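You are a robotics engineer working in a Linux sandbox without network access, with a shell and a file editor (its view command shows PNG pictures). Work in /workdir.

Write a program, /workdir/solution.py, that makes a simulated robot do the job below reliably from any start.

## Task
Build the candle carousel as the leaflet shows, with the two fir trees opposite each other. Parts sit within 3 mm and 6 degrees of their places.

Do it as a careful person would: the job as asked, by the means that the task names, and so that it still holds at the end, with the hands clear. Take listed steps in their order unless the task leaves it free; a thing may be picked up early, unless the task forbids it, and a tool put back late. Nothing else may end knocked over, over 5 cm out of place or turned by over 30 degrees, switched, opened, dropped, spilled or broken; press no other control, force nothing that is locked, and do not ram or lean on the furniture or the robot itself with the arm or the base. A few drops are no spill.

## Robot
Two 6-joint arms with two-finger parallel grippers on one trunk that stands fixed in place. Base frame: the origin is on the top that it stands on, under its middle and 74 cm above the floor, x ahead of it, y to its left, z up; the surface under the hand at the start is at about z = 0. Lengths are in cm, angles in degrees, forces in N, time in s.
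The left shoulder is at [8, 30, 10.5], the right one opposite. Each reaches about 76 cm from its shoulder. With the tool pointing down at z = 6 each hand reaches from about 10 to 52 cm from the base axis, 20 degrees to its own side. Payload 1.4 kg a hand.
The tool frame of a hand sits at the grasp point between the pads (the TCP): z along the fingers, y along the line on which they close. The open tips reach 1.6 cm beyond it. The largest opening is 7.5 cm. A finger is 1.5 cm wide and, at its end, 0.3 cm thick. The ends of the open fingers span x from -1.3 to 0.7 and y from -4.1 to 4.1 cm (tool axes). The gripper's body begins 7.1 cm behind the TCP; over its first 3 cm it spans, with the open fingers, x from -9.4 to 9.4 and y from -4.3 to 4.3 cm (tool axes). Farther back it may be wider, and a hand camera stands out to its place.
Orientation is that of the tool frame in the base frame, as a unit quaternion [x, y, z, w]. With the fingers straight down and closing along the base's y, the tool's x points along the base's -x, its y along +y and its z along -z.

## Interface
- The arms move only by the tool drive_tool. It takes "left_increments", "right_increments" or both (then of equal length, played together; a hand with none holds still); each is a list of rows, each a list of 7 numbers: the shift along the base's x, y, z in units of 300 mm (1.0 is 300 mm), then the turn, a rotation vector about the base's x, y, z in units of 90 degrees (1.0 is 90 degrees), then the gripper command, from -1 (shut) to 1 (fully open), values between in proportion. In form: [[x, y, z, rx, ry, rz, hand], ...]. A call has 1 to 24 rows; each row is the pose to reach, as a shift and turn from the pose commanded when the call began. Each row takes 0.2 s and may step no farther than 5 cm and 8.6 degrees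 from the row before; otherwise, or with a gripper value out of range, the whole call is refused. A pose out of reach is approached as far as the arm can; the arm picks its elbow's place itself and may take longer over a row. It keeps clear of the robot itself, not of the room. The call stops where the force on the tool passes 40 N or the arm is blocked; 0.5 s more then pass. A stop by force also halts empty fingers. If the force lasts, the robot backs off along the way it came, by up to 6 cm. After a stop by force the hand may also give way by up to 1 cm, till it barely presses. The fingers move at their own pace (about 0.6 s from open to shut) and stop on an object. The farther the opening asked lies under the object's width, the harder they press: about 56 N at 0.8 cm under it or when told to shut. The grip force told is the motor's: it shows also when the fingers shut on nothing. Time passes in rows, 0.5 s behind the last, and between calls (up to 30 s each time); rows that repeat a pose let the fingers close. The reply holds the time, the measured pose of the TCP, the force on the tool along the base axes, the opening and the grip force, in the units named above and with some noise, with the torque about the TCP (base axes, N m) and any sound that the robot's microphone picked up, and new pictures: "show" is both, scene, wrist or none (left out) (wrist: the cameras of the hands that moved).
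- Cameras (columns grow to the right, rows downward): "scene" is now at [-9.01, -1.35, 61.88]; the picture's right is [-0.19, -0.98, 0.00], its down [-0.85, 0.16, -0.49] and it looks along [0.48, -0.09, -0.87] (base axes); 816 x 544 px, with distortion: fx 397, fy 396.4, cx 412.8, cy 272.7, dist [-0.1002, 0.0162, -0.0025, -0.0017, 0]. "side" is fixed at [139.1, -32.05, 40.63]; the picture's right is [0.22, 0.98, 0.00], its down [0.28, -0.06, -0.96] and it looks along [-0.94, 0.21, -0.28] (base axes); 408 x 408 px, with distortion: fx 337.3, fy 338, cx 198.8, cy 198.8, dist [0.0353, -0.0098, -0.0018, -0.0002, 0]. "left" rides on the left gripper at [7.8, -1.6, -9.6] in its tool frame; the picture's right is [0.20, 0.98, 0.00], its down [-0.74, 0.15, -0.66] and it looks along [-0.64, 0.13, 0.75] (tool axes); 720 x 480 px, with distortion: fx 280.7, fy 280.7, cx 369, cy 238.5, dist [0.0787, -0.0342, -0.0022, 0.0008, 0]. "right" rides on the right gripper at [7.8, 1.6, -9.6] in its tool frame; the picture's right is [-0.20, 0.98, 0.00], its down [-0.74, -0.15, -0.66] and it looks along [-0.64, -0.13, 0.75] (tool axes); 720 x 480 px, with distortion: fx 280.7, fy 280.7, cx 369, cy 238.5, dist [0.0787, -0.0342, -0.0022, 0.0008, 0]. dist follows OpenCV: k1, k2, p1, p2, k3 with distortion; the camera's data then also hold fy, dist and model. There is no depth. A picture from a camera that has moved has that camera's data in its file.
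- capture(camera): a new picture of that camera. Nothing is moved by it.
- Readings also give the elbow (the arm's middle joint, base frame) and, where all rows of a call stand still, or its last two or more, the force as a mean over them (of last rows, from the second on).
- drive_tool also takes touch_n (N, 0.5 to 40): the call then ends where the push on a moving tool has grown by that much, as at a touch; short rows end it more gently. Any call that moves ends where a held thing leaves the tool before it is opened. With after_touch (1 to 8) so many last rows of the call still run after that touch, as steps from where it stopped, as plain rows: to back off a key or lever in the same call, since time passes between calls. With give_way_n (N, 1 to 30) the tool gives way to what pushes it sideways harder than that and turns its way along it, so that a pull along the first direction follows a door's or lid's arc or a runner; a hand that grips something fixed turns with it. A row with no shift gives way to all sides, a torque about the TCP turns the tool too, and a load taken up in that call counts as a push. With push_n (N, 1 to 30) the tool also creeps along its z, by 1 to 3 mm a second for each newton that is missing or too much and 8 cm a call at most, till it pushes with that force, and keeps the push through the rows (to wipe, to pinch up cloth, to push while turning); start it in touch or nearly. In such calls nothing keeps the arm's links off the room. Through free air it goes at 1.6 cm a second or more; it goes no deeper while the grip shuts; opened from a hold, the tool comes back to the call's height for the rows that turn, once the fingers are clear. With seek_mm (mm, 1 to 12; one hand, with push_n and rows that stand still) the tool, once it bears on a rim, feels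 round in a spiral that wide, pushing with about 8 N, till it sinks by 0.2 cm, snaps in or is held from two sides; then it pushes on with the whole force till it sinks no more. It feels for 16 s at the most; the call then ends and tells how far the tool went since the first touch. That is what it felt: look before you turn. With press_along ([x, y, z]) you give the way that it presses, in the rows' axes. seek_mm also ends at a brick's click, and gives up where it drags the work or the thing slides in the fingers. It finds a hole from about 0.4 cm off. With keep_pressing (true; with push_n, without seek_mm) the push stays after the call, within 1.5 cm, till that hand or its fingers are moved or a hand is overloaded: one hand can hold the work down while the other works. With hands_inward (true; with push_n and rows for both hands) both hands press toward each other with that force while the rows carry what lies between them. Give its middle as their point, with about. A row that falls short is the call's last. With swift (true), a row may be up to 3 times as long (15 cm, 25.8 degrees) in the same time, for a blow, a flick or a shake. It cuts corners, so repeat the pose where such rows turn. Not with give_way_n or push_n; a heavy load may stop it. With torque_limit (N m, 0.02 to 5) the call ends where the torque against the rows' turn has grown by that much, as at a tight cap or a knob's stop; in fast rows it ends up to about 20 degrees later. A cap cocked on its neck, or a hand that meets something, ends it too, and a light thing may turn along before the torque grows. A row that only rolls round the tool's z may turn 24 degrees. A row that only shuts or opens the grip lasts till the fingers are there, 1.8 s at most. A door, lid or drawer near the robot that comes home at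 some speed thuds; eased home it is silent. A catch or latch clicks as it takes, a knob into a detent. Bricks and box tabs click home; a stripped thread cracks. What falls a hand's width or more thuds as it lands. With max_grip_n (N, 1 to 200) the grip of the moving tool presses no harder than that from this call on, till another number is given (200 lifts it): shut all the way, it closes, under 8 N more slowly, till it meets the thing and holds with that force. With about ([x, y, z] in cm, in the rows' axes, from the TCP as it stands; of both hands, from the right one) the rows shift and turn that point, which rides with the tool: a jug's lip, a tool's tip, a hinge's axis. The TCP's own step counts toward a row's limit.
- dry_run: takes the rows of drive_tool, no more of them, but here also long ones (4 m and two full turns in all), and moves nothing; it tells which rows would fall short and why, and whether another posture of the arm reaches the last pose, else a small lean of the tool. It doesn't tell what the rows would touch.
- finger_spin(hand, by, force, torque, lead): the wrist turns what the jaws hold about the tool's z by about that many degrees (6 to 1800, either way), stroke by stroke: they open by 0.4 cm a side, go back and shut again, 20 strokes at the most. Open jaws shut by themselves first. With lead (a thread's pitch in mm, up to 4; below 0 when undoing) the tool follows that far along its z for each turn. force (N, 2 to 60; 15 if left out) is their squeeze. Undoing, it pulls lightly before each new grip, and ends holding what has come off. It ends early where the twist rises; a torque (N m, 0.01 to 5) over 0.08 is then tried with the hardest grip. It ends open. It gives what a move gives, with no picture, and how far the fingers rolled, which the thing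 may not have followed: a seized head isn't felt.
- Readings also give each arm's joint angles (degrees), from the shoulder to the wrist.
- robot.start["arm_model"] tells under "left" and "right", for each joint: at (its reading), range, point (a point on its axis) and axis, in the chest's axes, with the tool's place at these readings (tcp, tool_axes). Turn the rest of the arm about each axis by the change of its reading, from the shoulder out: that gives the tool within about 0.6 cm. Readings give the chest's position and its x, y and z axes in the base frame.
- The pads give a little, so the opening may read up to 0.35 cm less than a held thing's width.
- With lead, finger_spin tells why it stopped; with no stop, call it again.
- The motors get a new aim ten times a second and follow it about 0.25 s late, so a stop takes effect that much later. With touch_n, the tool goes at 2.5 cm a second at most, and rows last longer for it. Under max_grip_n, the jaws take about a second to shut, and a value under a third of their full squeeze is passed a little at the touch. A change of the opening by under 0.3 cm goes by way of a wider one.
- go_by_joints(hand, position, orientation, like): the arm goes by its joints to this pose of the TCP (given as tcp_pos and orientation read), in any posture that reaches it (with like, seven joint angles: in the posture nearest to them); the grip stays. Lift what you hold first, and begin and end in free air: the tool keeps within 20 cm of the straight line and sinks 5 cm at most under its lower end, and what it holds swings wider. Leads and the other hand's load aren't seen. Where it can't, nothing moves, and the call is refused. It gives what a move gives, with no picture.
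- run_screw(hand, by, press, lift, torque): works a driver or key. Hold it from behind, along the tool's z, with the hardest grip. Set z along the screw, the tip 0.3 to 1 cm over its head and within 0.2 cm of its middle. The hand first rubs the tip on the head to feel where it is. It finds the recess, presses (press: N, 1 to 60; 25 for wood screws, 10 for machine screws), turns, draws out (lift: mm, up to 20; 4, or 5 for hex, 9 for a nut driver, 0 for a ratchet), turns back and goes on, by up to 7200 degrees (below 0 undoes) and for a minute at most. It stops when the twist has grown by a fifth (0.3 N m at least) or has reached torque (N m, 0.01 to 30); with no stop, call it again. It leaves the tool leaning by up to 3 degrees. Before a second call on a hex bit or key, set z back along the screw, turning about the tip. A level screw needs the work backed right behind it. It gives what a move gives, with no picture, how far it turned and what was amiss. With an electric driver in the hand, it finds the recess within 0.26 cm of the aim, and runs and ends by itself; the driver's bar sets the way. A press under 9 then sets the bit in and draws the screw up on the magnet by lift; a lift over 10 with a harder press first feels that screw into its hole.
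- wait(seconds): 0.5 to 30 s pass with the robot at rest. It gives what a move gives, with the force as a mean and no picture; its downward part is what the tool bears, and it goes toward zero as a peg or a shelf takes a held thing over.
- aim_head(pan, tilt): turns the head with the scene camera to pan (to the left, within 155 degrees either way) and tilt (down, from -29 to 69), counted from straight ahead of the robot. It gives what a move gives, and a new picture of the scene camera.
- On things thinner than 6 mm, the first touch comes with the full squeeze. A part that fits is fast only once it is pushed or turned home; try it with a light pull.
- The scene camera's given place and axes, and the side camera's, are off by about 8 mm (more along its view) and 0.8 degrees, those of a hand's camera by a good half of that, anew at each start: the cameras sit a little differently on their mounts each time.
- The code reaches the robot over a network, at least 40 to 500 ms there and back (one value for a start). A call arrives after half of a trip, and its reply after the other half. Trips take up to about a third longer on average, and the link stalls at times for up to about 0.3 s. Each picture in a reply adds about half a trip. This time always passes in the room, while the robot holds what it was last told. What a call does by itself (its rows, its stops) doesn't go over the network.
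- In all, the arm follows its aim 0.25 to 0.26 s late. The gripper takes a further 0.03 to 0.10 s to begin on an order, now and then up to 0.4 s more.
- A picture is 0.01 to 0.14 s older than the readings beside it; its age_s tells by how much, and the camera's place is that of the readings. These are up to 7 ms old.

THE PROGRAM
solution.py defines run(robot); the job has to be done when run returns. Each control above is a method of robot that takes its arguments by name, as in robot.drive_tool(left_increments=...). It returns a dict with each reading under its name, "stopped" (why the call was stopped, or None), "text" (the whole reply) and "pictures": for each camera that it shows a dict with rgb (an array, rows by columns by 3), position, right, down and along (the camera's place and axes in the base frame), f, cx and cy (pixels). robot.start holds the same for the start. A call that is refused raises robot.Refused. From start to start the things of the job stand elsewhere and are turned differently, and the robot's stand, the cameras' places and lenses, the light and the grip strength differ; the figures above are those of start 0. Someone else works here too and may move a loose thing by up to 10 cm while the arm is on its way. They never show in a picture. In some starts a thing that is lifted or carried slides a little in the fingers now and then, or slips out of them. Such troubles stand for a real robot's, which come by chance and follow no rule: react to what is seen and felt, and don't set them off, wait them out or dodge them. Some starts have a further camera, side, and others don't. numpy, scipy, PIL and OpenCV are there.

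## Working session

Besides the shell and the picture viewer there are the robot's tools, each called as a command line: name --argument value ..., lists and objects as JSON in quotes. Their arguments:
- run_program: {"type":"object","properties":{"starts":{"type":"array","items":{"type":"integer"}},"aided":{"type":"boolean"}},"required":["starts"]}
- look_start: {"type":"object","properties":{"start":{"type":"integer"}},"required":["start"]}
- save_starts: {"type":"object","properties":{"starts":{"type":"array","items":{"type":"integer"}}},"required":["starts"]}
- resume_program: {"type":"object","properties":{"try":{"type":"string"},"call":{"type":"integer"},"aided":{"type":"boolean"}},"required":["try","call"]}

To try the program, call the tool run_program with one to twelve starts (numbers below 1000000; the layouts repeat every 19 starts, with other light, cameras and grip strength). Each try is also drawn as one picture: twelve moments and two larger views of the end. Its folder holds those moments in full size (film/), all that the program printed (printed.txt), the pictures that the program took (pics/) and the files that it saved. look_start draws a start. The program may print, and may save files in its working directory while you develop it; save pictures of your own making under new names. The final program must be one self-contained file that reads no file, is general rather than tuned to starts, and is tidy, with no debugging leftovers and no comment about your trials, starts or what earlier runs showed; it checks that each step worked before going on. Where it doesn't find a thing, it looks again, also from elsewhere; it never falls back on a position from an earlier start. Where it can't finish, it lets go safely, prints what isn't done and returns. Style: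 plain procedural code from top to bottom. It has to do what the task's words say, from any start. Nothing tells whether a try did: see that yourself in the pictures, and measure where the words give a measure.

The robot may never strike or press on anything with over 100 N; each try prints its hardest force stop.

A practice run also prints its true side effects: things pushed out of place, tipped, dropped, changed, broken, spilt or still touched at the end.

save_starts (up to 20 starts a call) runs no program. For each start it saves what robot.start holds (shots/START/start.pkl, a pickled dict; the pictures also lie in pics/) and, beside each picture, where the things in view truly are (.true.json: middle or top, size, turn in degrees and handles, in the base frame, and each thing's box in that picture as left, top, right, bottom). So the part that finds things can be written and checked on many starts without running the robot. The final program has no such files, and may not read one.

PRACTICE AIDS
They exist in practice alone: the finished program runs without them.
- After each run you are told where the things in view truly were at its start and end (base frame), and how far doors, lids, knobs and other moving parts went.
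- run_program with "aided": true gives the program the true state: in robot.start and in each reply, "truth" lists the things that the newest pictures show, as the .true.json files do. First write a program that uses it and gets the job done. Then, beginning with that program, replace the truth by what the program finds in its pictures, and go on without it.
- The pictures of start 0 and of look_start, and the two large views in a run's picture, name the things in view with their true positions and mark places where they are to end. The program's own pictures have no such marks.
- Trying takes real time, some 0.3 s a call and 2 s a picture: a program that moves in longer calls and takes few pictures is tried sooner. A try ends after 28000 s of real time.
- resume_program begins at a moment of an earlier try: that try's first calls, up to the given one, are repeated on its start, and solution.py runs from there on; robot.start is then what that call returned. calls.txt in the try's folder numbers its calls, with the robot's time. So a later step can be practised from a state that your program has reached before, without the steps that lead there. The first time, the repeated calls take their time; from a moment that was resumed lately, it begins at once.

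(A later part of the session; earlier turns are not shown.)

```bash
cd /workdir; cat src/a_geom.py src/b_parts.py
```

```text
from types import SimpleNamespace

import cv2
import numpy as np
from scipy.spatial import ConvexHull
from scipy.spatial.distance import cdist
from scipy.spatial.transform import Rotation

UP = np.array([0.0, 0.0, 1.0])


class Record(SimpleNamespace):
    """A bundle of named values that equals only itself."""
    __eq__, __ne__, __hash__ = object.__eq__, object.__ne__, object.__hash__


# ---------------------------------------------------------------- poses

def pose(place=(0, 0, 0), rotation=np.eye(3)):
    T = np.eye(4)
    T[:3, :3], T[:3, 3] = rotation, place
    return T


def turned(vector):
    """Rotation matrix of a rotation vector in radians."""
    return cv2.Rodrigues(np.array(vector, float))[0]


def turn_of(rotation):
    return Rotation.from_matrix(rotation[:3, :3]).as_rotvec()


def about_z(degrees, place=(0, 0, 0)):
    return pose(place, turned(UP * np.radians(degrees)))


def inverse(T):
    return pose(-T[:3, :3].T @ T[:3, 3], T[:3, :3].T)


def apply(T, points):
    return np.asarray(points, float) @ T[:3, :3].T + T[:3, 3]


def length(v):
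    return np.sqrt((np.asarray(v) ** 2).sum(-1))


def unit(v):
    return v / (length(v)[..., None] + 1e-12)


def bearing(v):
    return np.degrees(np.arctan2(v[1], v[0]))


def wrap(degrees, period=360):
    return (degrees + period / 2) % period - period / 2


def lean(T):
    """Angle in degrees between a pose's z axis and the vertical."""
    return np.degrees(np.arccos(np.clip(T[2, 2], -1, 1)))


# ---------------------------------------------------------------- shapes

UNKNOWN, FELT, TREE, WALNUT, PINE, OAK, BRASS, RED, WHITE, STEEL, INK, BLACK, HOLE = range(13)


def lathe(stuff, profile, at=(0, 0)):
    """A turned surface. The profile runs outward, up and inward in (radius, height);
    a third entry changes the material from that point on."""
    bands = []
    for a, b in zip(profile, profile[1:]):
        stuff = a[2] if len(a) > 2 else stuff
        bands.append([*at, a[0], a[1], b[0], b[1], stuff])
    bands = np.array(bands, float)
    run = unit(bands[:, 4:6] - bands[:, 2:4])
    out = np.c_[run[:, 1], -run[:, 0]]
    corner_out = unit(np.r_[out[:1], out] + np.r_[out, out[-1:]])
    rings = [[*at, p[0], p[1], *n] for p, n in zip(profile, corner_out) if p[0] > 0]
    return dict(bands=bands, rings=np.array(rings))


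def block(stuff, corners):
    """The convex solid round these corners."""
    corners = np.array(corners, float)
    hull = ConvexHull(corners)
    lines = []
    for i, triangle in enumerate(hull.simplices):
        for k, j in enumerate(hull.neighbors[i]):
            n, m = hull.equations[i, :3], hull.equations[j, :3]
            if i < j and n @ m < 0.9999:
                a, b = sorted(np.delete(triangle, k))
                lines.append((a, b, np.r_[corners[a], corners[b], unit(n + m)]))
    planes = hull.equations[np.unique(hull.equations.round(4) + 0.0, axis=0, return_index=True)[1]]
    return dict(blocks=[(planes, stuff)], lines=np.array([line[2] for line in sorted(lines, key=lambda l: l[:2])]))


def box(stuff, xs, ys, zs, T=np.eye(4)):
    return block(stuff, apply(T, [(x, y, z) for x in xs for y in ys for z in zs]))


def shape(*pieces):
    s = Record(blocks=[b for p in pieces for b in p.get("blocks", [])])
    for key, width in (("bands", 7), ("rings", 6), ("lines", 9)):
        setattr(s, key, np.vstack([p.get(key, np.zeros((0, width))) for p in pieces]))
    reach = s.rings[:, 2:3] * [1, 1, 0]
    ends = np.vstack([s.rings[:, [0, 1, 3]] + reach, s.rings[:, [0, 1, 3]] - reach,
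                      s.bands[:, [0, 1, 5]], s.lines[:, :3], s.lines[:, 3:6]])
    s.low, s.high = ends.min(0), ends.max(0)
    return s


def node(name, form=None, parent=None, T=np.eye(4)):
    """A thing or a camera, with its pose T in the frame of whatever carries it."""
    return Record(name=name, form=form, parent=parent, T=T.copy())


def world(n):
    return n.T if n.parent is None else world(n.parent) @ n.T


def place(n):
    return world(n)[:3, 3]


def rides_on(n, carrier):
    return n is not None and (n is carrier or rides_on(n.parent, carrier))


def middle(n):
    return apply(world(n), (n.form.low + n.form.high) / 2)


def attach(n, parent, T=None):
    """Hang n on another carrier, at the world pose T (by default where it is)."""
    T = world(n) if T is None else T
    n.parent, n.T = parent, T if parent is None else inverse(world(parent)) @ T


def hit_bands(bands, eye, rays):
    """Distance along every ray to every band of a turned surface."""
    x, y, r0, z0, r1, z1 = bands[:, :6].T
    ex, ey, dx, dy, dz = eye[0] - x, eye[1] - y, rays[:, :1], rays[:, 1:2], rays[:, 2:]
    flat = np.abs(z1 - z0) < 1e-3
    slope = (r1 - r0) / np.where(flat, 1, z1 - z0)
    radius = r0 + slope * (eye[2] - z0)
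    a = dx * dx + dy * dy - (slope * dz) ** 2
    b = ex * dx + ey * dy - radius * slope * dz
    with np.errstate(invalid="ignore", divide="ignore"):
        root = np.sqrt(b * b - a * (ex * ex + ey * ey - radius * radius))
        t = np.where(flat, (z0 - eye[2]) / dz, (-b - np.sign(z1 - z0) * root) / a)
        along = np.where(flat, (np.hypot(ex + t * dx, ey + t * dy) - r0) / (r1 - r0),
                         (eye[2] + t * dz - z0) / (z1 - z0))
        return np.where((t > 0) & (along >= 0) & (along <= 1), t, np.inf)


def cast(things, eye, rays):
    """What the rays from eye meet first: distance, material, surface normal and index of the thing."""
    far, stuff = np.full(len(rays), np.inf), np.zeros(len(rays), int)
    normal, owner = np.zeros((len(rays), 3)), np.full(len(rays), -1)
    for index, thing in enumerate(things):
        T, form = world(thing), thing.form
        e, d = apply(inverse(T), eye), rays @ T[:3, :3] + 1e-12
        a, b = (form.low - 0.01 - e) / d, (form.high + 0.01 - e) / d
        ids = np.flatnonzero(np.maximum(np.minimum(a, b).max(1), 0) < np.maximum(a, b).min(1))
        if not len(ids):
            continue
        d, hits = d[ids], []
        if len(form.bands):
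            t = hit_bands(form.bands, e, d)
            band, t = form.bands[t.argmin(1)], t.min(1)
            out = unit(e[:2] + np.minimum(t, 1e3)[:, None] * d[:, :2] - band[:, :2])
            hits.append((t, band[:, 6], unit(np.c_[out * (band[:, 5:6] - band[:, 3:4]), band[:, 2] - band[:, 4]])))
        for planes, material in form.blocks:
            speed = d @ planes[:, :3].T
            t = -(planes[:, :3] @ e + planes[:, 3]) / np.where(speed == 0, 1e-12, speed)
            enter, leave = np.where(speed < 0, t, -np.inf), np.where(speed >= 0, t, np.inf).min(1)
            t = enter.max(1)
            hits.append((np.where((t > 0) & (t < leave), t, np.inf), np.full(len(t), material),
                         planes[enter.argmax(1), :3]))
        for t, material, n in hits:
            won = t < far[ids]
            k = ids[won]
            far[k], stuff[k], normal[k], owner[k] = t[won], material[won], n[won] @ T[:3, :3].T, index
    return far, stuff, normal, owner


def spread(counts):
    """For curves with so many samples each: every sample's curve and its share of the way along."""
    curve = np.repeat(np.arange(len(counts)), counts)
    return curve, (np.arange(len(curve)) - (np.cumsum(counts) - counts)[curve] + 0.5) / counts[curve]


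def outline(form, eye, step):
    """Samples of a shape's creases and silhouette as seen from eye: points, tangents, outward normals."""
    x, y, r0, z0, r1, z1 = form.bands[:, :6].T
    out = unit(np.c_[z1 - z0, r0 - r1])
    cosine = (out[:, 0] * r0 + out[:, 1] * (z0 - eye[2])) / (out[:, 0] * np.hypot(eye[0] - x, eye[1] - y) + 1e-9)
    lines = [form.lines]
    for side in (-1, 1):
        angle = np.arctan2(eye[1] - y, eye[0] - x) + side * np.arccos(np.clip(cosine, -1, 1))
        c, s = np.cos(angle), np.sin(angle)
        lines.append(np.c_[x + r0 * c, y + r0 * s, z0, x + r1 * c, y + r1 * s, z1,
                           out[:, 0] * c, out[:, 0] * s, out[:, 1]][(np.abs(cosine) < 1) & (out[:, 0] > 0)])
    lines = np.vstack(lines)
    way = lines[:, 3:6] - lines[:, :3]
    i, share = spread(np.round(length(way) / step).astype(int))
    j, angle = spread(np.round(2 * np.pi * form.rings[:, 2] / step).astype(int))
    ring, c, s = form.rings[j].T, np.cos(2 * np.pi * angle), np.sin(2 * np.pi * angle)
    return (np.r_[lines[i, :3] + share[:, None] * way[i], np.c_[ring[0] + ring[2] * c, ring[1] + ring[2] * s, ring[3]]],
            np.r_[unit(way)[i], np.c_[-s, c, 0 * c]],
            np.r_[lines[i, 6:], np.c_[ring[4] * c, ring[4] * s, ring[5]]])


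def distance_to(thing, points):
    """How far the points lie outside a thing, whose holes count as filled."""
    form, p = thing.form, apply(inverse(world(thing)), points)
    x, y, r0, z0, r1, z1 = form.bands[:, :6].T
    beside = np.hypot(p[:, :1] - x, p[:, 1:2] - y) - np.maximum(r0, r1)
    beyond = np.maximum(np.minimum(z0, z1) - p[:, 2:], p[:, 2:] - np.maximum(z0, z1))
    apart = [np.where((beside > 0) & (beyond > 0), np.hypot(beside, beyond), np.maximum(beside, beyond))]
    apart += [(p @ planes[:, :3].T + planes[:, 3]).max(1, keepdims=True) for planes, _ in form.blocks]
    return np.hstack(apart).min(1)


# ---------------------------------------------------------------- the parts, each with its origin under its middle

def circle(radius, bearings):
    return [(radius * np.cos(a), radius * np.sin(a)) for a in np.radians(bearings)]


def dome(radius, height, middle, start=-90, count=7):
    return [(round(radius * np.cos(a), 3), middle + height * np.sin(a)) for a in np.radians(np.linspace(start, 90, count))]


MAT_TOP = 0.7
BASE_TOP = 2.38
CUPS = circle(7.58, [45, 135, 225, 315])
SOCKETS = circle(6.79, [0, 180])
DISC_TOP = 2.48
PEGS = circle(3.1, [45, 135, 225, 315])
HUB_TOP = 2.54
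PILLAR_HALF = [(0, 0), (0.49, 0), (0.49, 1.2), (0.9, 1.2), (0.9, 1.79), (0.66, 2.27), (0.87, 2.79), (0.69, 3.33)]
BLADE = [(3.18, 0.92), (7.89, 2.32), (9.12, 1.7), (9.71, 0), (9.12, -1.7), (7.89, -2.32), (3.18, -0.92)]
# The leaflet's board leans back on its stand. Its drawings: middle (across, up) and half their width and height.
BOARD = pose(rotation=turned([0, -np.radians(30), 0]))
DRAWINGS = [(-15.3, 22.2, 4.6, 2.6), (-5.2, 20.7, 2.5, 1.6), (5, 19.8, 4, 1.2), (15, 21.3, 2.6, 1.8), (-15.3, 11.4, 2.6, 1.6),
            (-5.1, 11.4, 2.6, 1.6), (5, 13.7, 1.5, 1.5), (15.3, 12, 2, 2), (-10, 3, 2.6, 2.2), (10.1, 4.9, 3.5, 3.5)]

FORMS = dict(
    mat=shape(box(FELT, (-37.74, 37.74), (-16.28, 16.28), (-0.1, 0)), box(OAK, (-37.74, 37.74), (-16.28, 16.28), (-MAT_TOP, -0.1))),
    base=shape(
        lathe(WALNUT, [(0, 0.69), (9.44, 0.69), (9.6, 0.96), (9.6, 1.62), (9.36, BASE_TOP), (0, BASE_TOP)]),
        lathe(BRASS, [(0.87, BASE_TOP), (0.87, 4.09), (0.5, 4.09), (0.33, 3.89, HOLE), (0.33, 2.5), (0, 2.5)]),
        *[lathe(BRASS, [(1.48, 2.56), (1.02, 2.56), (1.02, 3.83), (0.93, 3.83), (0.72, 3.66, HOLE), (0.72, 2.5), (0, 2.5)], at) for at in CUPS],
        *[lathe(WALNUT, [(1.13, BASE_TOP), (1.13, 3.75), (0.52, 3.75, HOLE), (0.52, 2.5), (0, 2.5)], at) for at in SOCKETS]),
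    turntable=shape(
        lathe(STEEL, [(0, 0), (0.31, 0), (0.31, 1.99, WHITE), (4.7, 1.99), (4.7, DISC_TOP), (0.75, DISC_TOP, PINE),
                      (0.75, 9.14), (0.31, 9.73, STEEL), (0.31, 17.1), (0, 17.1)]),
        *[lathe(PINE, [(0.28, DISC_TOP), (0.28, 3.2), (0, 3.2)], at) for at in PEGS]),
    tree=shape(lathe(PINE, [(0, 0), (1.08, 0), (1.08, 1.09, TREE), (1.22, 1.09), (0.72, 2.57), (1.01, 2.57),
                            (0.47, 3.92), (0.79, 3.92), (0, 5.6)])),
    snowman=shape(lathe(PINE, [(0, 0), (1.08, 0), (1.08, 1.09), (0.3, 1.09)]),
                  lathe(WHITE, dome(1.19, 1.46, 1.84)), lathe(WHITE, dome(0.87, 0.94, 3.51)),
                  lathe(BLACK, [(0, 4.27), (0.85, 4.27), (0.85, 4.39), (0.56, 4.39), (0.56, 5.3), (0, 5.3)])),
    toadstool=shape(lathe(WHITE, [(0, 0), (1.09, 0), (1.09, 0.94), (0.75, 1.49), (0.75, 2.75), (1.28, 2.75)]),
                    lathe(RED, dome(1.28, 1.45, 2.75, 0, 5))),
    candle=shape(lathe(RED, [(0, 0), (0.7, 0), (0.7, 6.36), (0.1, 7.07), (0, 7.07)])),
    pillar=shape(lathe(PINE, PILLAR_HALF + [(0.76, 6.95)] + [(r, 13.9 - z) for r, z in PILLAR_HALF[::-1]])),
    crossbar=shape(box(WALNUT, (-8.4, 8.4), (-1.2, 1.2), (0, 1.2)),
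                   *[lathe(HOLE, [(r, 1.205), (0, 1.205)], (x, 0)) for x, r in ((-6.8, 0.53), (0, 0.35), (6.8, 0.53))]),
    hub=shape(lathe(WALNUT, [(0, 0), (3.1, 0), (3.1, HUB_TOP), (0.79, HUB_TOP), (0.79, 4.31), (0.37, 4.9), (0, 4.9)]),
              *[box(HOLE, (1.94, 2.56), (-0.31, 0.31), (2, HUB_TOP + 0.005), about_z(a)) for a in range(0, 360, 60)]),
    vane=shape(box(PINE, (-0.47, 3.69), (-0.58, 0.58), (0.94, 2.07)), box(PINE, (-0.28, 0.28), (-0.28, 0.28), (0, 0.94)),
               block(PINE, apply(pose((0, 0, 1.55), turned([np.radians(28.8), 0, 0])),
                                 [(x, y, z) for x, y in BLADE for z in (-0.03, 0.03)]))),
    stand=shape(lathe(OAK, [(2.35, 0), (2.35, 1.5), (0, 1.5)])),
    candle_ring=shape(lathe(OAK, [(1.29, 0), (1.29, 1.15), (0.81, 1.15), (0.81, 0.01)])),
    pillar_ring=shape(lathe(OAK, [(1.29, 0), (1.29, 1.35), (0.6, 1.35)])),
    rack=shape(box(OAK, (-1.12, 2.97), (-9.02, 9.02), (0, 1.38))),
    leaflet=shape(
        box(WHITE, (-0.1, 0), (-21.2, 21.2), (0, 30.5), BOARD),
        block(UNKNOWN, [(x, y, z) for x, z in ((-0.2, 0), (-15.3, 26.2), (-18, 0)) for y in (-21.1, 21.1)]),
        *[block(INK, apply(BOARD, [(x, u + a * c, v + b * s) for c, s in circle(1, range(0, 360, 45)) for x in (0, 0.05)]))
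          for u, v, a, b in DRAWINGS]),
    post=shape(lathe(BLACK, [(0, 0), (4.5, 0), (4.5, 12), (2.5, 12), (2.5, 70), (0, 70)])),
)
FORMS["mat"].coarse = 50


def group(*members):
    """Things that are sought together: the name of each and its place in the frame of the first."""
    things = [node(name, FORMS[name], None, pose(at)) for name, at in members]
    corners = np.vstack([apply(t.T, [t.form.low, t.form.high]) for t in things])
    return Record(things=things, middle=(corners.min(0) + corners.max(0)) / 2, size=length(np.ptp(corners, axis=0)), templates={})


ALONE = {name: group((name, 0)) for name in FORMS}
# The kit as it is laid out, the plainest to see first, and how many there are of each.
KIT = [(ALONE["base"], 1), (group(("stand", 0), ("turntable", 0)), 1),
       (group(("rack", 0), *[("vane", (0, y, 0.42)) for y in (-7, 0, 7)]), 2), (ALONE["crossbar"], 1), (ALONE["hub"], 1),
       (group(("candle_ring", 0), ("candle", 0)), 4), (group(("pillar_ring", 0), ("pillar", (0, 0, 0.17))), 2),
       (ALONE["toadstool"], 1), (ALONE["snowman"], 1), (ALONE["tree"], 2)]
# The turn after which a thing that is not round looks the same again.
PERIODS = dict(mat=180, base=180, turntable=90, crossbar=180, hub=60, vane=360, rack=360)


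# ---------------------------------------------------------------- the gripper, in the tool frame

# Sections through a finger: height z, its far and near edge in x, its thickness.
FINGER = [(1.6, -0.63, 0.59, 0.25), (-1.2, -2.76, 0.59, 0.76), (-3.6, -4.6, 0.59, 1.76), (-4.8, -9.4, 0.59, 2.4), (-6.4, -9.4, 0.59, 2.4)]


def finger_form(side):
    """A finger whose pad lies in the plane y = 0. Only the edges near its tip are there to be matched."""
    sections = [np.array([(far, 0, z), (near, 0, z), (near, side * thick, z), (far, side * thick, z)]) for z, far, near, thick in FINGER]
    form = shape(*[block(BLACK, np.r_[a, b]) for a, b in zip(sections, sections[1:])])
    outward = unit(np.array([(-1.0, -side, 0), (1, -side, 0), (1, side, 0), (-1, side, 0)]))
    tip = sections[0]
    form.lines = np.array([np.r_[sections[i][k], sections[i + 1][k], outward[k]] for i in (0, 1) for k in range(4) if i == 0 or k == 2]
                          + [np.r_[tip[k - 1], tip[k], UP] for k in range(4)])
    return form


PALM = shape(box(BLACK, (-9.4, 0.6), (-4.6, 4.6), (-8.6, -5.4)), lathe(BLACK, [(0, -28), (3.2, -28), (3.2, -8.6), (0, -8.6)], (-4.5, 0)))


def row_of_balls(a, b, radius):
    ends = np.array([[*a, np.ravel(radius)[0]], [*b, np.ravel(radius)[-1]]], float)
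    return np.linspace(*ends, 2 + int(length(ends[1, :3] - ends[0, :3]) / max(ends[:, 3].mean(), 0.4)))


def finger_balls():
    """Balls (x, y, z, radius) along the rim of a finger with its pad at y = 0."""
    rows = []
    for (z0, far0, near0, thick0), (z1, far1, near1, thick1) in zip(FINGER, FINGER[1:]):
        r0, r1 = thick0 / 2, thick1 / 2
        for x0, x1 in ((far0 + r0, far1 + r1), (near0 - r0, near1 - r1), ((far0 + near0) / 2, (far1 + near1) / 2)):
            rows.append(row_of_balls((x0, r0, z0 - r0), (x1, r1, z1 - r1), (r0, r1)))
    return np.vstack(rows)


FINGER_BALLS = finger_balls()
PALM_BALLS = np.vstack([row_of_balls((x, -3.4, -7.5), (x, 3.4, -7.5), 1.3) for x in (-8.3, -5.8, -3.2, -0.7)]
                       + [row_of_balls((-4.5, 0, -10), (-4.5, 0, -18), 3.1)])
```

```bash
cd /workdir; cat src/c_vision.py
```

```text
# ---------------------------------------------------------------- pictures

# Typical colours of each material; any brightness and any blend of two neighbours counts.
COLOURS = {
    FELT: [(62, 122, 96), (85, 128, 108)],
    TREE: [(35, 95, 45), (50, 105, 62)],
    WALNUT: [(150, 78, 45), (160, 100, 72), (185, 140, 128)],
    PINE: [(170, 140, 90), (245, 225, 190)],
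    OAK: [(135, 90, 50), (180, 140, 100)],
    BRASS: [(120, 60, 14), (150, 120, 35), (255, 240, 130)],
    RED: [(150, 25, 25), (165, 55, 55)],
    WHITE: [(195, 200, 210), (200, 198, 195)],
    STEEL: [(120, 125, 132), (130, 120, 112)],
    INK: [(110, 55, 35), (120, 90, 55), (140, 115, 102)],
    BLACK: [(40, 42, 46), (42, 40, 38)],
    HOLE: [(45, 22, 10), (20, 18, 16)],
}
BRIGHTNESS = {WHITE: (70, 255), PINE: (55, 255), BLACK: (0, 80), HOLE: (0, 65)}


def colour_table():
    """How well every colour, in steps of 8, fits every material (0 to 1)."""
    rgb = np.mgrid[4:256:8, 4:256:8, 4:256:8].reshape(3, -1).T.astype(float)
    table = np.ones((HOLE + 1, len(rgb)), np.float32)
    for stuff, colours in COLOURS.items():
        blends = unit(np.vstack([np.linspace(a, b, 6) for a, b in zip(colours, colours[1:])]))
        off = np.sqrt(np.maximum((rgb ** 2).sum(1) - (rgb @ blends.T).max(1) ** 2, 0)) / (length(rgb) + 50)
        low, high = BRIGHTNESS.get(stuff, (12, 255))
        beyond = np.maximum(0, np.maximum(low - rgb.mean(1), rgb.mean(1) - high))
        table[stuff] = np.exp(-0.5 * (off / 0.06) ** 2 - 0.5 * (beyond / 18) ** 2)
    return table


COLOUR_FIT = colour_table()


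def colour_code(rgb):
    c = np.clip(rgb, 0, 255).astype(np.int32) >> 3
    return c[..., 0] * 1024 + c[..., 1] * 32 + c[..., 2]


def camera_pose(picture):
    axes = np.array([picture["right"], picture["down"], picture["along"]]).T
    return pose(picture["position"], Rotation.from_matrix(axes).as_matrix())


def view_of(picture, camera):
    """A picture made ready for measuring; camera is the node that took it. Hiders and balls stand for the robot."""
    return Record(
        camera=camera, hiders=[], balls=np.zeros((0, 4)), outdated=[],
        rgb=cv2.GaussianBlur(np.asarray(picture["rgb"], np.float32), (0, 0), 0.7),
        focal=np.array([picture["f"], picture.get("fy", picture["f"])]),
        centre=np.array([picture["cx"], picture["cy"]]), dist=np.array(picture.get("dist", np.zeros(5)), float))


def project(view, points):
    """Pixels of world points; those behind or far beside the camera land far outside."""
    p = apply(inverse(world(view.camera)), points)
    x, y = p[..., 0] / np.maximum(p[..., 2], 1e-3), p[..., 1] / np.maximum(p[..., 2], 1e-3)
    k1, k2, p1, p2, k3 = view.dist
    rr = np.minimum(x * x + y * y, 2.8)
    gain = 1 + rr * (k1 + rr * (k2 + rr * k3))
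    uv = np.stack([x * gain + 2 * p1 * x * y + p2 * (rr + 2 * x * x),
                   y * gain + p1 * (rr + 2 * y * y) + 2 * p2 * x * y], -1)
    return np.where((rr < 2.8)[..., None], uv * view.focal + view.centre, -1e4)


def rays_of(view, pixels):
    K = np.array([[view.focal[0], 0, view.centre[0]], [0, view.focal[1], view.centre[1]], [0, 0, 1]])
    xy = cv2.undistortPoints(np.array(pixels, float).reshape(-1, 1, 2), K, view.dist)[:, 0]
    return unit(np.c_[xy, np.ones(len(xy))] @ world(view.camera)[:3, :3].T)


def behind_balls(balls, eye, rays, far):
    """Which of the rays meet one of the balls before they get that far."""
    centres = balls[:, :3] - eye
    along = rays @ centres.T
    return ((along > 0) & (along < far[:, None]) & ((centres ** 2).sum(1) - along ** 2 < balls[:, 3] ** 2)).any(1)


def in_picture(view, pixels, border=3):
    return ((pixels > border) & (pixels < np.array(view.rgb.shape[1::-1]) - 1 - border)).all(-1)


def colours_at(view, pixels):
    return cv2.remap(view.rgb, pixels.astype(np.float32), None, cv2.INTER_LINEAR, borderMode=cv2.BORDER_REPLICATE)


# ---------------------------------------------------------------- fitting shapes to edges

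def expected_edges(view, targets, things, spacing=4.0):
    """The edges of the targets that the view should show, with the material on either side."""
    eye, rows, things = place(view.camera), [], things + view.hiders
    for index, thing in enumerate(targets):
        T, form = world(thing), thing.form
        e = apply(inverse(T), eye)
        distance = max(length(e - np.clip(e, form.low, form.high)) + 3, getattr(form, "coarse", 0))
        p, t, n = outline(form, e, spacing * distance / view.focal[0])
        rows.append(np.c_[apply(T, p), t @ T[:3, :3].T, n @ T[:3, :3].T, p, np.full(len(p), index)])
    rows = np.vstack(rows)
    current = np.array([thing not in view.outdated for thing in targets])[rows[:, 12].astype(int)]
    rows = rows[current & in_picture(view, project(view, rows[:, :3]))]
    lifted = rows[:, :3] + 0.02 * rows[:, 6:9] - eye
    rays, far = unit(lifted), length(lifted) - 0.1
    rows = rows[(cast(things, eye, rays)[0] > far) & ~behind_balls(view.balls, eye, rays, far)]
    sight = rows[:, :3] - eye
    across = np.cross(unit(sight), rows[:, 3:6])
    aside = unit(across) * 1.5 / view.focal[0]
    (far0, stuff0, normal0, _), (far1, stuff1, normal1, _) = (
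        cast(things, eye, unit(unit(sight) + side * aside)) for side in (-1, 1))
    apart = np.abs(np.minimum(far0, 1e3) - np.minimum(far1, 1e3)) > 0.8
    weight = np.where(stuff0 != stuff1, 1.0, 0.5 * (apart | ((normal0 * normal1).sum(1) < 0.6)))
    keep = (weight > 0) & (length(across) > 0.3) & (stuff0 + stuff1 > 0)
    rows, across = rows[keep], unit(across[keep])
    pixels = project(view, rows[:, :3])
    along = unit(project(view, rows[:, :3] + 0.01 * rows[:, 3:6]) - pixels)
    normal = np.c_[-along[:, 1], along[:, 0]]
    normal *= np.sign(((project(view, rows[:, :3] + 0.01 * across) - pixels) * normal).sum(1))[:, None]
    return Record(view=view, targets=targets, local=rows[:, 9:12], owner=rows[:, 12].astype(int), pixels=pixels,
                  normal=normal, weight=weight[keep], sides=(stuff0[keep], stuff1[keep]))


def score_edges(edges, reach):
    """For every expected edge, how much the picture looks like it at each offset along its normal."""
    step = 0.5 if reach <= 6 else 1.0
    one, two = int(1 / step), int(2 / step)
    offsets = np.arange(-reach - 2, reach + 2 + step / 2, step)
    edges.offsets = offsets[two:-two]
    if not len(edges.pixels):
        edges.score = np.zeros((0, len(edges.offsets)))
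        return
    line = edges.pixels[:, None] + offsets[:, None] * edges.normal[:, None]
    along = edges.normal[:, None, ::-1] * [1.2, -1.2]
    rgb = sum(colours_at(edges.view, line + k * along) for k in (-1, 0, 1)) / 3
    jump = rgb[:, two + one:len(offsets) - one] - rgb[:, one:-two - one]
    grey = jump.mean(2)
    edges.slope = np.sqrt(grey ** 2 + 2 * ((jump - grey[..., None]) ** 2).sum(2))
    contrast = edges.slope / (rgb[:, two:-two].mean(2) + 30)
    code = colour_code(rgb)
    fits = [0.15 + 0.85 * COLOUR_FIT[stuff[:, None], part]
            for stuff, part in zip(edges.sides, (code[:, :-2 * two], code[:, 2 * two:]))]
    edges.score = contrast ** 2 / (contrast ** 2 + 0.15 ** 2) * fits[0] * fits[1] * in_picture(edges.view, line[:, two:-two], 1)


def edge_points(edges):
    poses = np.array([world(thing) for thing in edges.targets])[edges.owner]
    return np.einsum("nij,nj->ni", poses[:, :3, :3], edges.local) + poses[:, :3, 3]


def freedom(n, shift=0.0, turn=0.0, frame=np.eye(4)):
    """How far the node may be off (cm and degrees, one number or one per axis of a frame fixed in it)."""
    sigma = np.r_[np.ones(3) * shift, np.radians(np.ones(3) * turn)]
    return Record(node=n, frame=frame, basis=np.diag(sigma)[:, sigma > 0], used=np.zeros((sigma > 0).sum()))


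def edge_motion(edges, freedoms):
    """Each edge's present offset along its normal, and how the freedoms change it."""
    points = edge_points(edges)
    pixels = project(edges.view, points)
    slope = np.stack([((project(edges.view, points + d) - pixels) * edges.normal).sum(1) for d in np.eye(3) * 1e-3], 1) / 1e-3
    columns = []
    for free in freedoms:
        T = world(free.node) @ free.frame
        sign = np.array([rides_on(t, free.node) for t in edges.targets])[edges.owner] * 1.0
        sign -= rides_on(edges.view.camera, free.node)
        columns.append(sign[:, None] * np.c_[slope @ T[:3, :3], np.cross(points - T[:3, 3], slope) @ T[:3, :3]] @ free.basis)
    return ((pixels - edges.pixels) * edges.normal).sum(1), np.hstack(columns)


def shift_nodes(freedoms, change):
    for free in freedoms:
        part, change = change[:len(free.used)], change[len(free.used):]
        twist = free.basis @ part
        T = free.node.T @ free.frame @ pose(twist[:3], turned(twist[3:])) @ inverse(free.frame)
        free.node.T = pose(T[:3, 3], turned(turn_of(T)))
        free.used = free.used + part


def edge_peaks(edges):
    """Offsets and scores of the local maxima of contrast along each normal."""
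    left, middle, right = edges.slope[:, :-2], edges.slope[:, 1:-1], edges.slope[:, 2:]
    peak = (middle >= left) & (middle > right)
    fraction = np.where(peak, 0.5 * (right - left) / np.maximum(2 * middle - left - right, 1e-6), 0)
    return edges.offsets[1:-1] + fraction * (edges.offsets[1] - edges.offsets[0]), peak * edges.score[:, 1:-1]


def match_edges(edges, now, width):
    """Softly pair every expected edge with the picture's edges: its miss and the weight of that."""
    if not len(now):
        return now, now
    offset, score = edge_peaks(edges)
    miss = offset - now[:, None]
    chance = score * np.exp(-0.5 * (miss / width) ** 2)
    total = chance.sum(1)
    return (chance * miss).sum(1) / (total + 1e-9), edges.weight * total / (total + 0.25)


def search(all_edges, free, reach, tries=1000):
    """Try many poses within the freedom, ever closer round the best, and go to the best."""
    for edges in all_edges:
        score_edges(edges, reach)
    now, motion = (np.concatenate(part) for part in zip(*(edge_motion(e, [free]) for e in all_edges)))
    score = np.vstack([e.score * e.weight[:, None] for e in all_edges]).astype(np.float32)
    stride = 1 + len(now) // 400
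    score, now, motion = score[::stride], now[::stride], motion[::stride]
    offsets, rng = all_edges[0].offsets, np.random.default_rng(0)
    step = offsets[1] - offsets[0]
    gains, axes = np.linalg.eigh(motion.T @ motion / len(now))
    gains = np.sqrt(np.maximum(gains, 1e-9))
    best, radius = np.zeros((1, len(free.used))), reach / 2
    while radius > 0.6:
        jitter = rng.normal(size=(tries, len(free.used))) * np.minimum(1.2, radius / gains) @ axes.T
        trials = np.r_[best, best[np.arange(tries) % len(best)] + jitter]
        soft = cv2.GaussianBlur(score, (0, 1), max(0.7, radius / 5) / step)
        soft = np.pad(soft - soft.mean(1, keepdims=True), ((0, 0), (1, 1)))
        index = np.clip(np.rint((now + trials @ motion.T - offsets[0]) / step) + 1, 0, len(offsets) + 1).astype(int)
        merit = soft[np.arange(len(now)), index].sum(1) - 0.25 * ((trials + free.used) ** 2).sum(1)
        best, radius = trials[np.argsort(-merit)[:12]], radius * 0.55
    shift_nodes([free], best[0])


def search_widely(views, targets, things, free):
    """Search as far as a freedom reaches: a camera's by all that it sees, a thing's by its own edges."""
    riders = [t for t in targets if rides_on(t, free.node)]
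    own = [view for view in views if rides_on(view.camera, free.node)]
    views, targets = (own, [t for t in targets if t not in riders]) if own else (views, riders)
    reach = 180
    while targets and reach >= 12:
        all_edges = [expected_edges(view, targets, things) for view in views]
        motion = np.concatenate([length(edge_motion(edges, [free])[1]) for edges in all_edges])
        reach = min(reach // 3, int(3 * np.percentile(motion, 95))) if len(motion) > 5 else 0
        if reach >= 4:
            search(all_edges, free, reach)


def fit(views, targets, things, freedoms):
    """Move the free nodes till the targets' edges lie on the pictures' edges: first each in turn, then all
    together. Returns the edges, each with how well it was found."""
    for free in freedoms:
        search_widely(views, targets, things, free)
    for widths in ((2.5, 2.0, 1.5, 1.2), (1.2, 1.0, 0.8, 0.8, 0.8)):
        all_edges = [expected_edges(view, targets, things) for view in views]
        for edges in all_edges:
            score_edges(edges, 6 if widths[0] > 2 else 4)
        for width in widths:
            used = np.concatenate([free.used for free in freedoms])
            H, g = np.eye(len(used)), -used
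            for edges in all_edges:
                now, motion = edge_motion(edges, freedoms)
                edges.miss, edges.found = match_edges(edges, now, width)
                H, g = H + motion.T * edges.found @ motion, g + motion.T @ (edges.found * edges.miss)
            shift_nodes(freedoms, np.linalg.solve(H, g))
    # Neighbouring edge points share their errors, so together they tell less than their number suggests.
    doubt = np.linalg.inv(np.eye(len(H)) + (H - np.eye(len(H))) / 4)
    for free in freedoms:
        count = len(free.used)
        free.doubt, doubt = doubt[:count, :count], doubt[count:, count:]
    return all_edges


def measure(views, targets, things):
    """The targets' edges, each with how well it is found where it is expected."""
    all_edges = [expected_edges(view, targets, things) for view in views]
    for edges in all_edges:
        score_edges(edges, 4)
        edges.found = match_edges(edges, np.zeros(len(edges.pixels)), 1.3)[1]
    return all_edges


def support(all_edges, *things):
    """The share of the things' expected edges that were found, and how many were expected."""
    found = expected = 0.0
    for edges in all_edges:
        mine = np.array([target in things for target in edges.targets])[edges.owner]
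        found, expected = found + edges.found[mine].sum(), expected + edges.weight[mine].sum()
    return found / max(expected, 1e-9), expected


# ---------------------------------------------------------------- finding shapes by their colours

def weigh_colours(view, known):
    """For every material and pixel: how much more it looks like that than like mat or table. Pixels
    that show the robot or a known thing say nothing."""
    fits = COLOUR_FIT[:, colour_code(view.rgb)]
    view.evidence = (1 + fits - fits[WHITE]) / 2 - fits[FELT]
    view.evidence[WHITE] += fits[WHITE] / 2
    view.evidence[FELT] = 1.5 * fits[FELT] - 0.5
    view.grid = np.mgrid[:fits.shape[1]:2, :fits.shape[2]:2]
    view.rays = rays_of(view, view.grid[::-1].reshape(2, -1).T)
    blank_out(view, known + view.hiders, view.balls)


def weigh_print(view, known):
    """The same for a printed sheet: ink is what is darker than white paper all round it."""
    weigh_colours(view, known)
    shown = view.evidence[FELT] != 0
    paper = cv2.morphologyEx(view.rgb, cv2.MORPH_CLOSE, np.ones((25, 25)))
    white, ink = COLOUR_FIT[WHITE, colour_code(paper)], np.clip(3 - 3 * view.rgb[..., 2] / (paper[..., 2] + 1), 0, 1)
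    view.evidence[INK], view.evidence[WHITE], view.evidence[FELT] = 4 * white * ink * shown, (white * (1 - ink) - 1) * shown, 0


def blank_out(view, things, balls=np.zeros((0, 4))):
    eye = place(view.camera)
    covered = np.isfinite(cast(things, eye, view.rays)[0]) | behind_balls(balls, eye, view.rays, np.full(len(view.rays), 999))
    covered = cv2.resize(covered.reshape(view.grid.shape[1:]).astype(np.uint8), view.rgb.shape[1::-1], interpolation=cv2.INTER_NEAREST)
    view.evidence[:, cv2.dilate(covered, np.ones((2, 2))) > 0] = 0


def template(sought, direction):
    """Points of a group as seen along a direction, and of the mat just beside it: points and their materials."""
    if direction not in sought.templates:
        along, radius = unit(np.array(direction, float)), sought.size / 2 + 0.6
        across, steps = unit(np.cross(along, [0.01, 0.02, 1])), np.linspace(-radius, radius, 81)
        eye = sought.middle - 60 * along
        rays = unit(60 * along + steps[:, None, None] * across + steps[:, None] * np.cross(across, along)).reshape(-1, 3)
        far, stuff = cast(sought.things, eye, rays)[:2]
        aside = cv2.distanceTransform(np.isinf(far).reshape(81, 81).astype(np.uint8), cv2.DIST_L2, 3).ravel() * radius / 40
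        stuff[(aside > 0.3) & (aside < 0.6)] = FELT
        weight = (stuff > 0) / np.sqrt(np.bincount(stuff)[stuff])
        picked = np.searchsorted(np.cumsum(weight) / weight.sum(), (np.arange(160) * 0.618034) % 1)
        sought.templates[direction] = (eye + rays * np.minimum(far, 60 + 1e3 * np.isfinite(far))[:, None])[picked], stuff[picked]
    return sought.templates[direction]


def likeness(views, sought, poses, count=160):
    """How much the views look like the group in each of the poses, from -1 to 1."""
    total = np.zeros(len(poses))
    for view in views:
        centres = poses[:, :3, :3] @ sought.middle + poses[:, :3, 3]
        sights = np.einsum("ni,nij->nj", unit(centres - place(view.camera)), poses[:, :3, :3])
        keys = np.rint(3 * sights).astype(int)
        codes = keys @ [100, 10, 1]
        for code in np.unique(codes):
            alike = np.flatnonzero(codes == code)
            points, stuff = (part[:count] for part in template(sought, tuple(keys[alike[0]])))
            pixels = project(view, points @ poses[alike, :3, :3].transpose(0, 2, 1) + poses[alike, None, :3, 3])
            seen = in_picture(view, pixels, 0)
            u, v = np.rint(pixels * seen[..., None]).astype(int).transpose(2, 0, 1)
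            total[alike] += (view.evidence[stuff, v, u] * seen).mean(1)
    return total / len(views)


def likely_poses(views, sought, places, turns, count, stance=np.eye(4)):
    """The stance is tried at every place with each of its turns about the vertical: the likeliest distinct poses."""
    turns = np.radians(turns) * np.ones((len(places), 1))
    poses = np.tile(stance, (turns.size, 1, 1))
    poses[:, :3] = Rotation.from_rotvec(turns.reshape(-1, 1) * UP).as_matrix() @ poses[:, :3]
    poses[:, :3, 3] += np.repeat(places, turns.shape[1], 0)
    for samples, keep in ((24, 4000), (160, 2000)):
        poses = poses[np.argsort(-likeness(views, sought, poses, samples))[:keep]]
    centres, best = poses[:, :3, :3] @ sought.middle + poses[:, :3, 3], []
    while len(poses) and len(best) < count:
        best.append(poses[0])
        distinct = (length(centres - centres[0]) > 1.8) | (np.abs(poses[:, :3, :3] - poses[0, :3, :3]).max((1, 2)) > 0.5)
        poses, centres = poses[distinct], centres[distinct]
    return best
```

```bash
cd /workdir; cat src/d_arm.py
```

```text
# ---------------------------------------------------------------- an arm and its errors

JOINTS = [0, 1, 3, 4, 5, 6]
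OPEN = 7.5
REST_HEIGHT = 28
STRAIGHT_ELBOW, FOLDED_ELBOW = 18, 155
# Degrees by which each joint trails its command, and the play of the first, which its reading does not show.
FRICTION = np.array([0.24, 0.38, 0.25, 0.25, 0.25, 0.18])
PLAY = np.array([0.13, 0, 0, 0, 0, 0])
# About how far (cm) a degree of each joint moves the hand.
LEVERS = np.array([0.8, 0.8, 0.7, 0.4, 0.3, 0.2])

# What may be amiss: joint zeros (degrees), sag under load (degrees per N m), the arm's stand (cm), the tool (cm, degrees).
ERROR_SIZES = np.array([2.0] * 6 + [0.4] * 4 + [1.1, 1.1, 0.3] + [0.12] * 3 + [0.4] * 3)
LEFT_OVER = np.r_[[0.08] * 3, np.radians([0.15] * 3)]


class Trouble(Exception):
    """A step that did not work."""


def read_pose(reply, side):
    return pose(reply[side + "_tcp_pos"], Rotation.from_quat(reply[side + "_orientation"]).as_matrix())


def make_arm(start, side):
    model, chest = start["arm_model"][side], pose(start["chest position"], np.array(start["chest axes"]).T)
    read = read_pose(start, side)
    arm = Record(
        side=side, zero=np.array(model["at"])[JOINTS], limits=np.array(model["range"])[JOINTS],
        points=apply(chest, np.array(model["point"])[JOINTS]), axes=unit(np.array(model["axis"])[JOINTS]) @ chest[:3, :3].T,
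        tool=chest @ pose(model["tcp"], Rotation.from_matrix(np.array(model["tool_axes"]).T).as_matrix()),
        errors=np.zeros(len(ERROR_SIZES)), doubt=np.eye(len(ERROR_SIZES)), sightings=[], last_miss=np.zeros(6),
        command=read, lag=np.zeros(6), opening=OPEN, load=None, hand=node(side + " hand", PALM, None, read))
    arm.camera = node(side, None, arm.hand, inverse(read) @ camera_pose(start["pictures"][side]))
    arm.fingers = [node(side + " finger", finger_form(sign), arm.hand) for sign in (1, -1)]
    arm.q = arm.home = arm.seen_at = arm.zero
    return arm


def twist_between(A, B):
    """The shift and the turn (base axes) that take pose A to pose B."""
    return np.r_[B[:3, 3] - A[:3, 3], cv2.Rodrigues(B[:3, :3] @ A[:3, :3].T)[0].ravel()]


def twisted(T, twist):
    return pose(T[:3, 3] + twist[:3], turned(twist[3:]) @ T[:3, :3])


def chain(arm, q):
    """For these joint angles: the tool's pose, a point on each joint's axis, and the axes."""
    T, points, axes = np.eye(4), [], []
    for point, axis, angle in zip(arm.points, arm.axes, np.radians(q - arm.zero)):
        points.append(T[:3, :3] @ point + T[:3, 3])
        axes.append(T[:3, :3] @ axis)
        R = turned(axis * angle)
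        T = T @ pose(point - R @ point, R)
    return T @ arm.tool, np.array(points), np.array(axes)


def jacobian(T, points, axes):
    return np.radians(np.c_[np.cross(axes, T[:3, 3] - points), axes].T)


def weight_torques(arm, q):
    """Roughly the torque (N m) that the arm's own weight puts on its four middle joints."""
    T, points, axes = chain(arm, q)
    centres = np.array([points[1:3].mean(0), points[2:4].mean(0), points[4], points[5], T[:3, 3] - 10 * T[:3, 2]])
    levers = np.einsum("jkx,jx->jk", np.cross(centres - points[1:5, None], -UP), axes[1:5])
    return np.triu(np.ones((4, 5))) * levers @ [1.3, 1.0, 0.45, 0.4, 0.7] * 0.0981


def modelled_pose(arm, q, torques):
    """Where the tool is by the errors learnt so far, and how that changes with each of them."""
    e = arm.errors * ERROR_SIZES
    T, points, axes = chain(arm, q + e[:6] + np.r_[0, e[6:10] * torques, 0])
    J, R = jacobian(T, points, axes), T[:3, :3]
    T = pose(e[10:13]) @ T @ pose(e[13:16], turned(np.radians(e[16:])))
    return T, np.c_[J, J[:, 1:5] * torques, np.eye(6)[:, :3], np.kron(np.diag([1, np.radians(1)]), R)] * ERROR_SIZES


def nearness(arm, q):
    return np.exp(-0.5 * (length(q - arm.seen_at) / 25) ** 2)


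def true_pose(arm, q):
    """The best guess of the tool's pose; near the posture of the last look, that look counts in full."""
    return twisted(modelled_pose(arm, q, weight_torques(arm, q))[0], arm.last_miss * nearness(arm, q))


def learn_errors(arm, posture, sighted, free):
    """Take note that a picture showed the hand at a pose in a posture, and fit the arm's errors to all such sightings."""
    basis = np.kron(np.eye(2), sighted[:3, :3]) @ free.basis
    arm.sightings.append((posture, weight_torques(arm, posture), sighted,
                          np.linalg.inv(basis @ free.doubt @ basis.T + np.diag(LEFT_OVER ** 2))))
    for _ in range(2):
        H, g = np.eye(len(arm.errors)), -arm.errors
        for q, torques, seen, weight in arm.sightings:
            T, X = modelled_pose(arm, q, torques)
            miss = twist_between(T, seen)
            weight = weight / (1 + (miss @ weight @ miss) / 30 * (len(arm.sightings) > 4))
            H, g = H + X.T @ weight @ X, g + X.T @ weight @ miss
        arm.doubt = np.linalg.inv(H)
        arm.errors = arm.errors + arm.doubt @ g
    arm.seen_at = posture
    arm.last_miss = twist_between(modelled_pose(arm, posture, weight_torques(arm, posture))[0], sighted)


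def hand_freedom(arm):
    """How far the hand may be from where it is thought to be."""
    X = modelled_pose(arm, arm.q, weight_torques(arm, arm.q))[1]
    local = np.kron(np.eye(2), arm.hand.T[:3, :3].T)
    free = freedom(arm.hand, 1, 1)
    free.basis = np.linalg.cholesky(local @ (X @ arm.doubt @ X.T + np.diag(2 * LEFT_OVER) ** 2) @ local.T)
    return free


def solve_joints(arm, T, q, truly=True):
    """Joint angles near q that bring the tool to T (truly, or as it is read), or None if there are none."""
    scale = np.array([1, 1, 1, 20, 20, 20])
    low, high = (arm.limits + truly * np.array([2, -2])).T
    low[2] = STRAIGHT_ELBOW if truly else low[2]
    for _ in range(40):
        links = chain(arm, q)
        miss = twist_between(true_pose(arm, q) if truly else links[0], T) * scale
        if length(miss) < 0.003:
            return q
        J = jacobian(*links) * scale[:, None]
        step = J.T @ np.linalg.solve(J @ J.T + 1e-4 * np.eye(6), miss)
        q, before = np.clip(q + step * min(1, 20 / np.abs(step).max()), low, high), q
        if length(q - before) < 1e-3:
            break
    return None


def heading_to(arm, point):
    return bearing(point - arm.points[0])


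def joints_for(arm, T):
    """The arm's everyday posture for the true tool pose T, or None."""
    q = arm.home.copy()
    q[0] += wrap(heading_to(arm, T[:3, 3]) - heading_to(arm, arm.tool[:3, 3])) * arm.axes[0, 2]
    q[3] -= 30
    return solve_joints(arm, T, q)


def raised(T, height):
    return pose(UP * height) @ T


def backed(T, distance):
    return T @ pose((0, 0, -distance))


def swung_round(arm, T, degrees):
    """The pose T turned about the arm's first joint."""
    return about_z(degrees, arm.points[0]) @ pose(-arm.points[0]) @ T


def tool_pose(at, heading, pitch):
    """Fingers down and closing across the heading, then raised toward it by pitch."""
    return about_z(heading, at) @ pose(rotation=turned([0, -np.radians(pitch), 0]) @ np.diag([-1.0, 1, -1]))


def take_reading(job, reply):
    job.reply = reply
    for arm in job.arms:
        rough = np.array(reply[arm.side + "_joint angles"])[JOINTS]
        exact = solve_joints(arm, read_pose(reply, arm.side), rough, truly=False)
        read = rough if exact is None else exact
        arm.q = np.clip(arm.q, read - PLAY, read + PLAY)
        arm.gap = reply[arm.side + "_finger_gap"]
        arm.hand.T = true_pose(arm, arm.q)
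        for finger, sign in zip(arm.fingers, (1, -1)):
            finger.T = pose((0, sign * arm.gap / 2, 0))


# ---------------------------------------------------------------- keeping clear

def moved_balls(T, balls):
    return np.c_[apply(T, balls[:, :3]), balls[:, 3]]


def hand_balls(arm, gap, load=None):
    """Balls that stand for the gripper, its camera and a load (form and pose), in the tool frame."""
    lens = arm.camera.T[:3, 3] * [0, 1, 0] + [8.5, 0, -10.45]
    finger = FINGER_BALLS + [0, gap / 2, 0, 0]
    parts = [finger, finger * [1, -1, 1, 1], PALM_BALLS, row_of_balls((-2, 0, -11.5), lens, 0.8), [[*lens, 1.3]]]
    if load:
        points = apply(load[1], outline(load[0], np.array([100.0, 100, 5]), 0.9)[0])
        parts.append(np.c_[points, np.zeros(len(points))])
    return np.vstack(parts)


def arm_balls(arm, q, in_hand):
    """Balls round the whole arm in the posture q: first the hand's, last the upper arm's."""
    e = arm.errors * ERROR_SIZES
    _, points, axes = chain(arm, q + e[:6])
    _, shoulder, elbow, wrist, yoke, _ = points + e[10:13]
    forearm = elbow + 6 * unit(np.cross(wrist - elbow, axes[2]))
    motor = yoke + axes[4] * np.sign((yoke - wrist) @ axes[4]) * 4
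    return np.vstack([moved_balls(true_pose(arm, q), in_hand), [[*motor, 4.2]], row_of_balls(wrist, forearm, 3.5),
                      row_of_balls(forearm, elbow, 4.2), row_of_balls(elbow, shoulder, 3.6)])


def held(arm):
    return arm.load and (arm.load.form, arm.load.T)


def other(job, arm):
    return job.arms[arm is job.arms[0]]


def balls_now(arm):
    return arm_balls(arm, arm.q, hand_balls(arm, arm.gap, held(arm)))


def obstacles(job, arm, but=None):
    """The things that this arm has to keep clear of, and the balls of the other arm."""
    things = [t for t in job.things + job.fixtures if t not in [but] + [a.load for a in job.arms]]
    return things, balls_now(other(job, arm))


def clearance(balls, around):
    """The least distance of the balls from the table and the obstacles; 3 cm stands for plenty."""
    things, others = around
    least = min(3.0, (balls[:, 2] - balls[:, 3]).min())
    for thing in things:
        p = apply(inverse(world(thing)), balls[:, :3])
        close = length(p - np.clip(p, thing.form.low, thing.form.high)) - balls[:, 3] < max(least, 0)
        if close.any():
            least = min(least, (distance_to(thing, balls[close, :3]) - balls[close, 3]).min())
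    return min(least, (cdist(balls[:, :3], others[:, :3]) - balls[:, 3:] - others[:, 3]).min() - 1.5)


def room_in(arm, q, in_hand, around):
    """The arm's clearance in this posture; it also has to keep off its own shoulder."""
    balls = arm_balls(arm, q, in_hand)
    hand, own = balls[:len(in_hand)], np.r_[balls[-5:, :3], [balls[-1, :3] - 5 * UP]]
    return min(clearance(balls, around), 2 * ((cdist(hand[:, :3], own) - hand[:, 3:]).min() - 6.1), (FOLDED_ELBOW - q[2]) / 2)


def joint_line(corners, step):
    return [corners[0]] + [q for a, b in zip(corners, corners[1:])
                           for q in np.linspace(a, b, 1 + int(np.ceil(length((b - a) * LEVERS) / step)))[1:]]


def plan_path(job, arm, goal, gap):
    """Corners of a clear way through the joints to the goal: straight, over the top, or else found at random."""
    around, in_hand, start = obstacles(job, arm), hand_balls(arm, max(gap, arm.gap), held(arm)), arm.q
    room = lambda q: room_in(arm, q, in_hand, around)
    apart = lambda a, b: length((b - a) * LEVERS)
    ends = [(start, room(start) - 0.15), (goal, room(goal) - 0.15)]
    margin = 1.5 if len(arm.sightings) > 3 else 2.9

    def clear(*corners):
        line = joint_line(corners, 1.0)[1:]
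        return all(room(q) >= min([margin] + [least + 0.12 * apart(q, end) for end, least in ends]) for q in line[3::6] + line)

    def above(q):
        found = [solve_joints(arm, raised(true_pose(arm, q), height), q) for height in (3, 7)]
        return [q] + [p for p in found if p is not None] + [q - [0, rise, 0, 0, 0, 0] for rise in (6, 14)]

    def within_limits(q):
        return np.clip(q, arm.limits[:, 0] + 2, arm.limits[:, 1] - 2)

    ways = [[start, within_limits(a), within_limits(b), goal] for a in above(start) for b in above(goal)]
    for way in sorted(ways, key=lambda way: sum(map(apart, way, way[1:]))):
        if clear(*way):
            return way
    trees, rng = ([[start]], [[goal]]), np.random.default_rng(0)
    for turn in range(1500):
        tree, facing = trees[turn % 2], trees[1 - turn % 2]
        target = within_limits(start + rng.uniform() * (goal - start) + rng.normal(size=6) * [20, 25, 25, 25, 15, 15] - [0, 10, 0, 0, 0, 0])
        way = min(tree, key=lambda way: apart(way[-1], target))
        q = way[-1] + (target - way[-1]) * min(1, rng.uniform(3, 15) / apart(way[-1], target))
        if clear(way[-1], q):
            tree.append(way + [q])
            rest = min(facing, key=lambda way: apart(way[-1], q))
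            if clear(q, rest[-1]):
                way, short = (tree[-1] + rest[::-1])[::-1 if turn % 2 else 1], [start]
                while len(way) > 1:
                    way = way[next((k for k in range(len(way) - 1, 1, -1) if clear(way[0], way[k])), 1):]
                    short.append(way[0])
                return short
    raise Trouble(f"no clear way for the {arm.side} arm")


# ---------------------------------------------------------------- moving

def play(job, arm, poses, **options):
    """Send the tool through these poses, given as they are read. Tells why it stopped short, if it did."""
    for first in range(0, len(poses), 24):
        part = poses[first:first + 24]
        grip = 2 * arm.opening / OPEN - 1
        rows = [[*map(float, twist_between(arm.command, T) / np.repeat([30, np.pi / 2], 3)), float(grip)] for T in part]
        reply = job.robot.drive_tool(**{arm.side + "_increments": rows}, show="none", **options)
        take_reading(job, reply)
        arm.command = part[-1]
        if reply["stopped"] or "out of reach" in reply["text"]:
            arm.command, arm.lag = read_pose(reply, arm.side), np.zeros(6)
            return reply["stopped"] or "out of reach"
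    return None


def pose_line(A, B, step):
    twist = twist_between(A, B)
    count = int(np.ceil(max(length(twist[:3]) / step, length(twist[3:]) / np.radians(min(7, 4 * step)), 1e-9)))
    return [twisted(A, twist * k / count) for k in range(1, count + 1)]


def travel(job, arm, T, opening=None):
    """Take the hand to the true pose T by a clear way."""
    goal = joints_for(arm, T)
    if goal is None:
        raise Trouble(f"out of the {arm.side} arm's reach")
    arm.opening = arm.opening if opening is None else opening
    poses = []
    for q in joint_line(plan_path(job, arm, goal, arm.opening), 3.0)[1:]:
        poses += pose_line((poses or [arm.command])[-1], chain(arm, q)[0], 3.5)
    arm.lag = np.zeros(6)
    stop = play(job, arm, poses + poses[-1:])
    if stop:
        raise Trouble(f"the {arm.side} arm was stopped: {stop}")


def follow(job, arm, poses):
    """Move the hand through these true poses; each joint is told a little more, to get over its friction."""
    q, lead, read = arm.q, np.zeros(6), []
    for T in poses:
        q, before = solve_joints(arm, T, q), q
        if q is None:
            raise Trouble(f"out of the {arm.side} arm's reach")
        lead = np.clip(lead + (q - before) / 0.15, -1, 1)
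        read += pose_line((read or [arm.command])[-1], chain(arm, q + arm.lag + lead * FRICTION)[0], 3.5)
    stop = play(job, arm, read)
    if stop:
        raise Trouble(f"the {arm.side} arm was stopped: {stop}")
    return q - arm.q


def slide(job, arm, T, step=0.8):
    return follow(job, arm, pose_line(arm.hand.T, T, step))


def settle(job, arm, T, within=0.05, tries=3):
    """Bring the hand to T through free air, and correct till its readings say that it is there."""
    for _ in range(tries):
        arm.lag = np.clip(arm.lag + 0.35 * slide(job, arm, T), -0.8, 0.8)
        miss = twist_between(arm.hand.T, T)
        if length(miss[:2]) < within and abs(miss[2]) < 2 * within and length(miss[3:]) < 0.15 * within:
            break


def set_fingers(job, arm, opening, **options):
    arm.opening = opening
    play(job, arm, [arm.command] * 3, **options)
```

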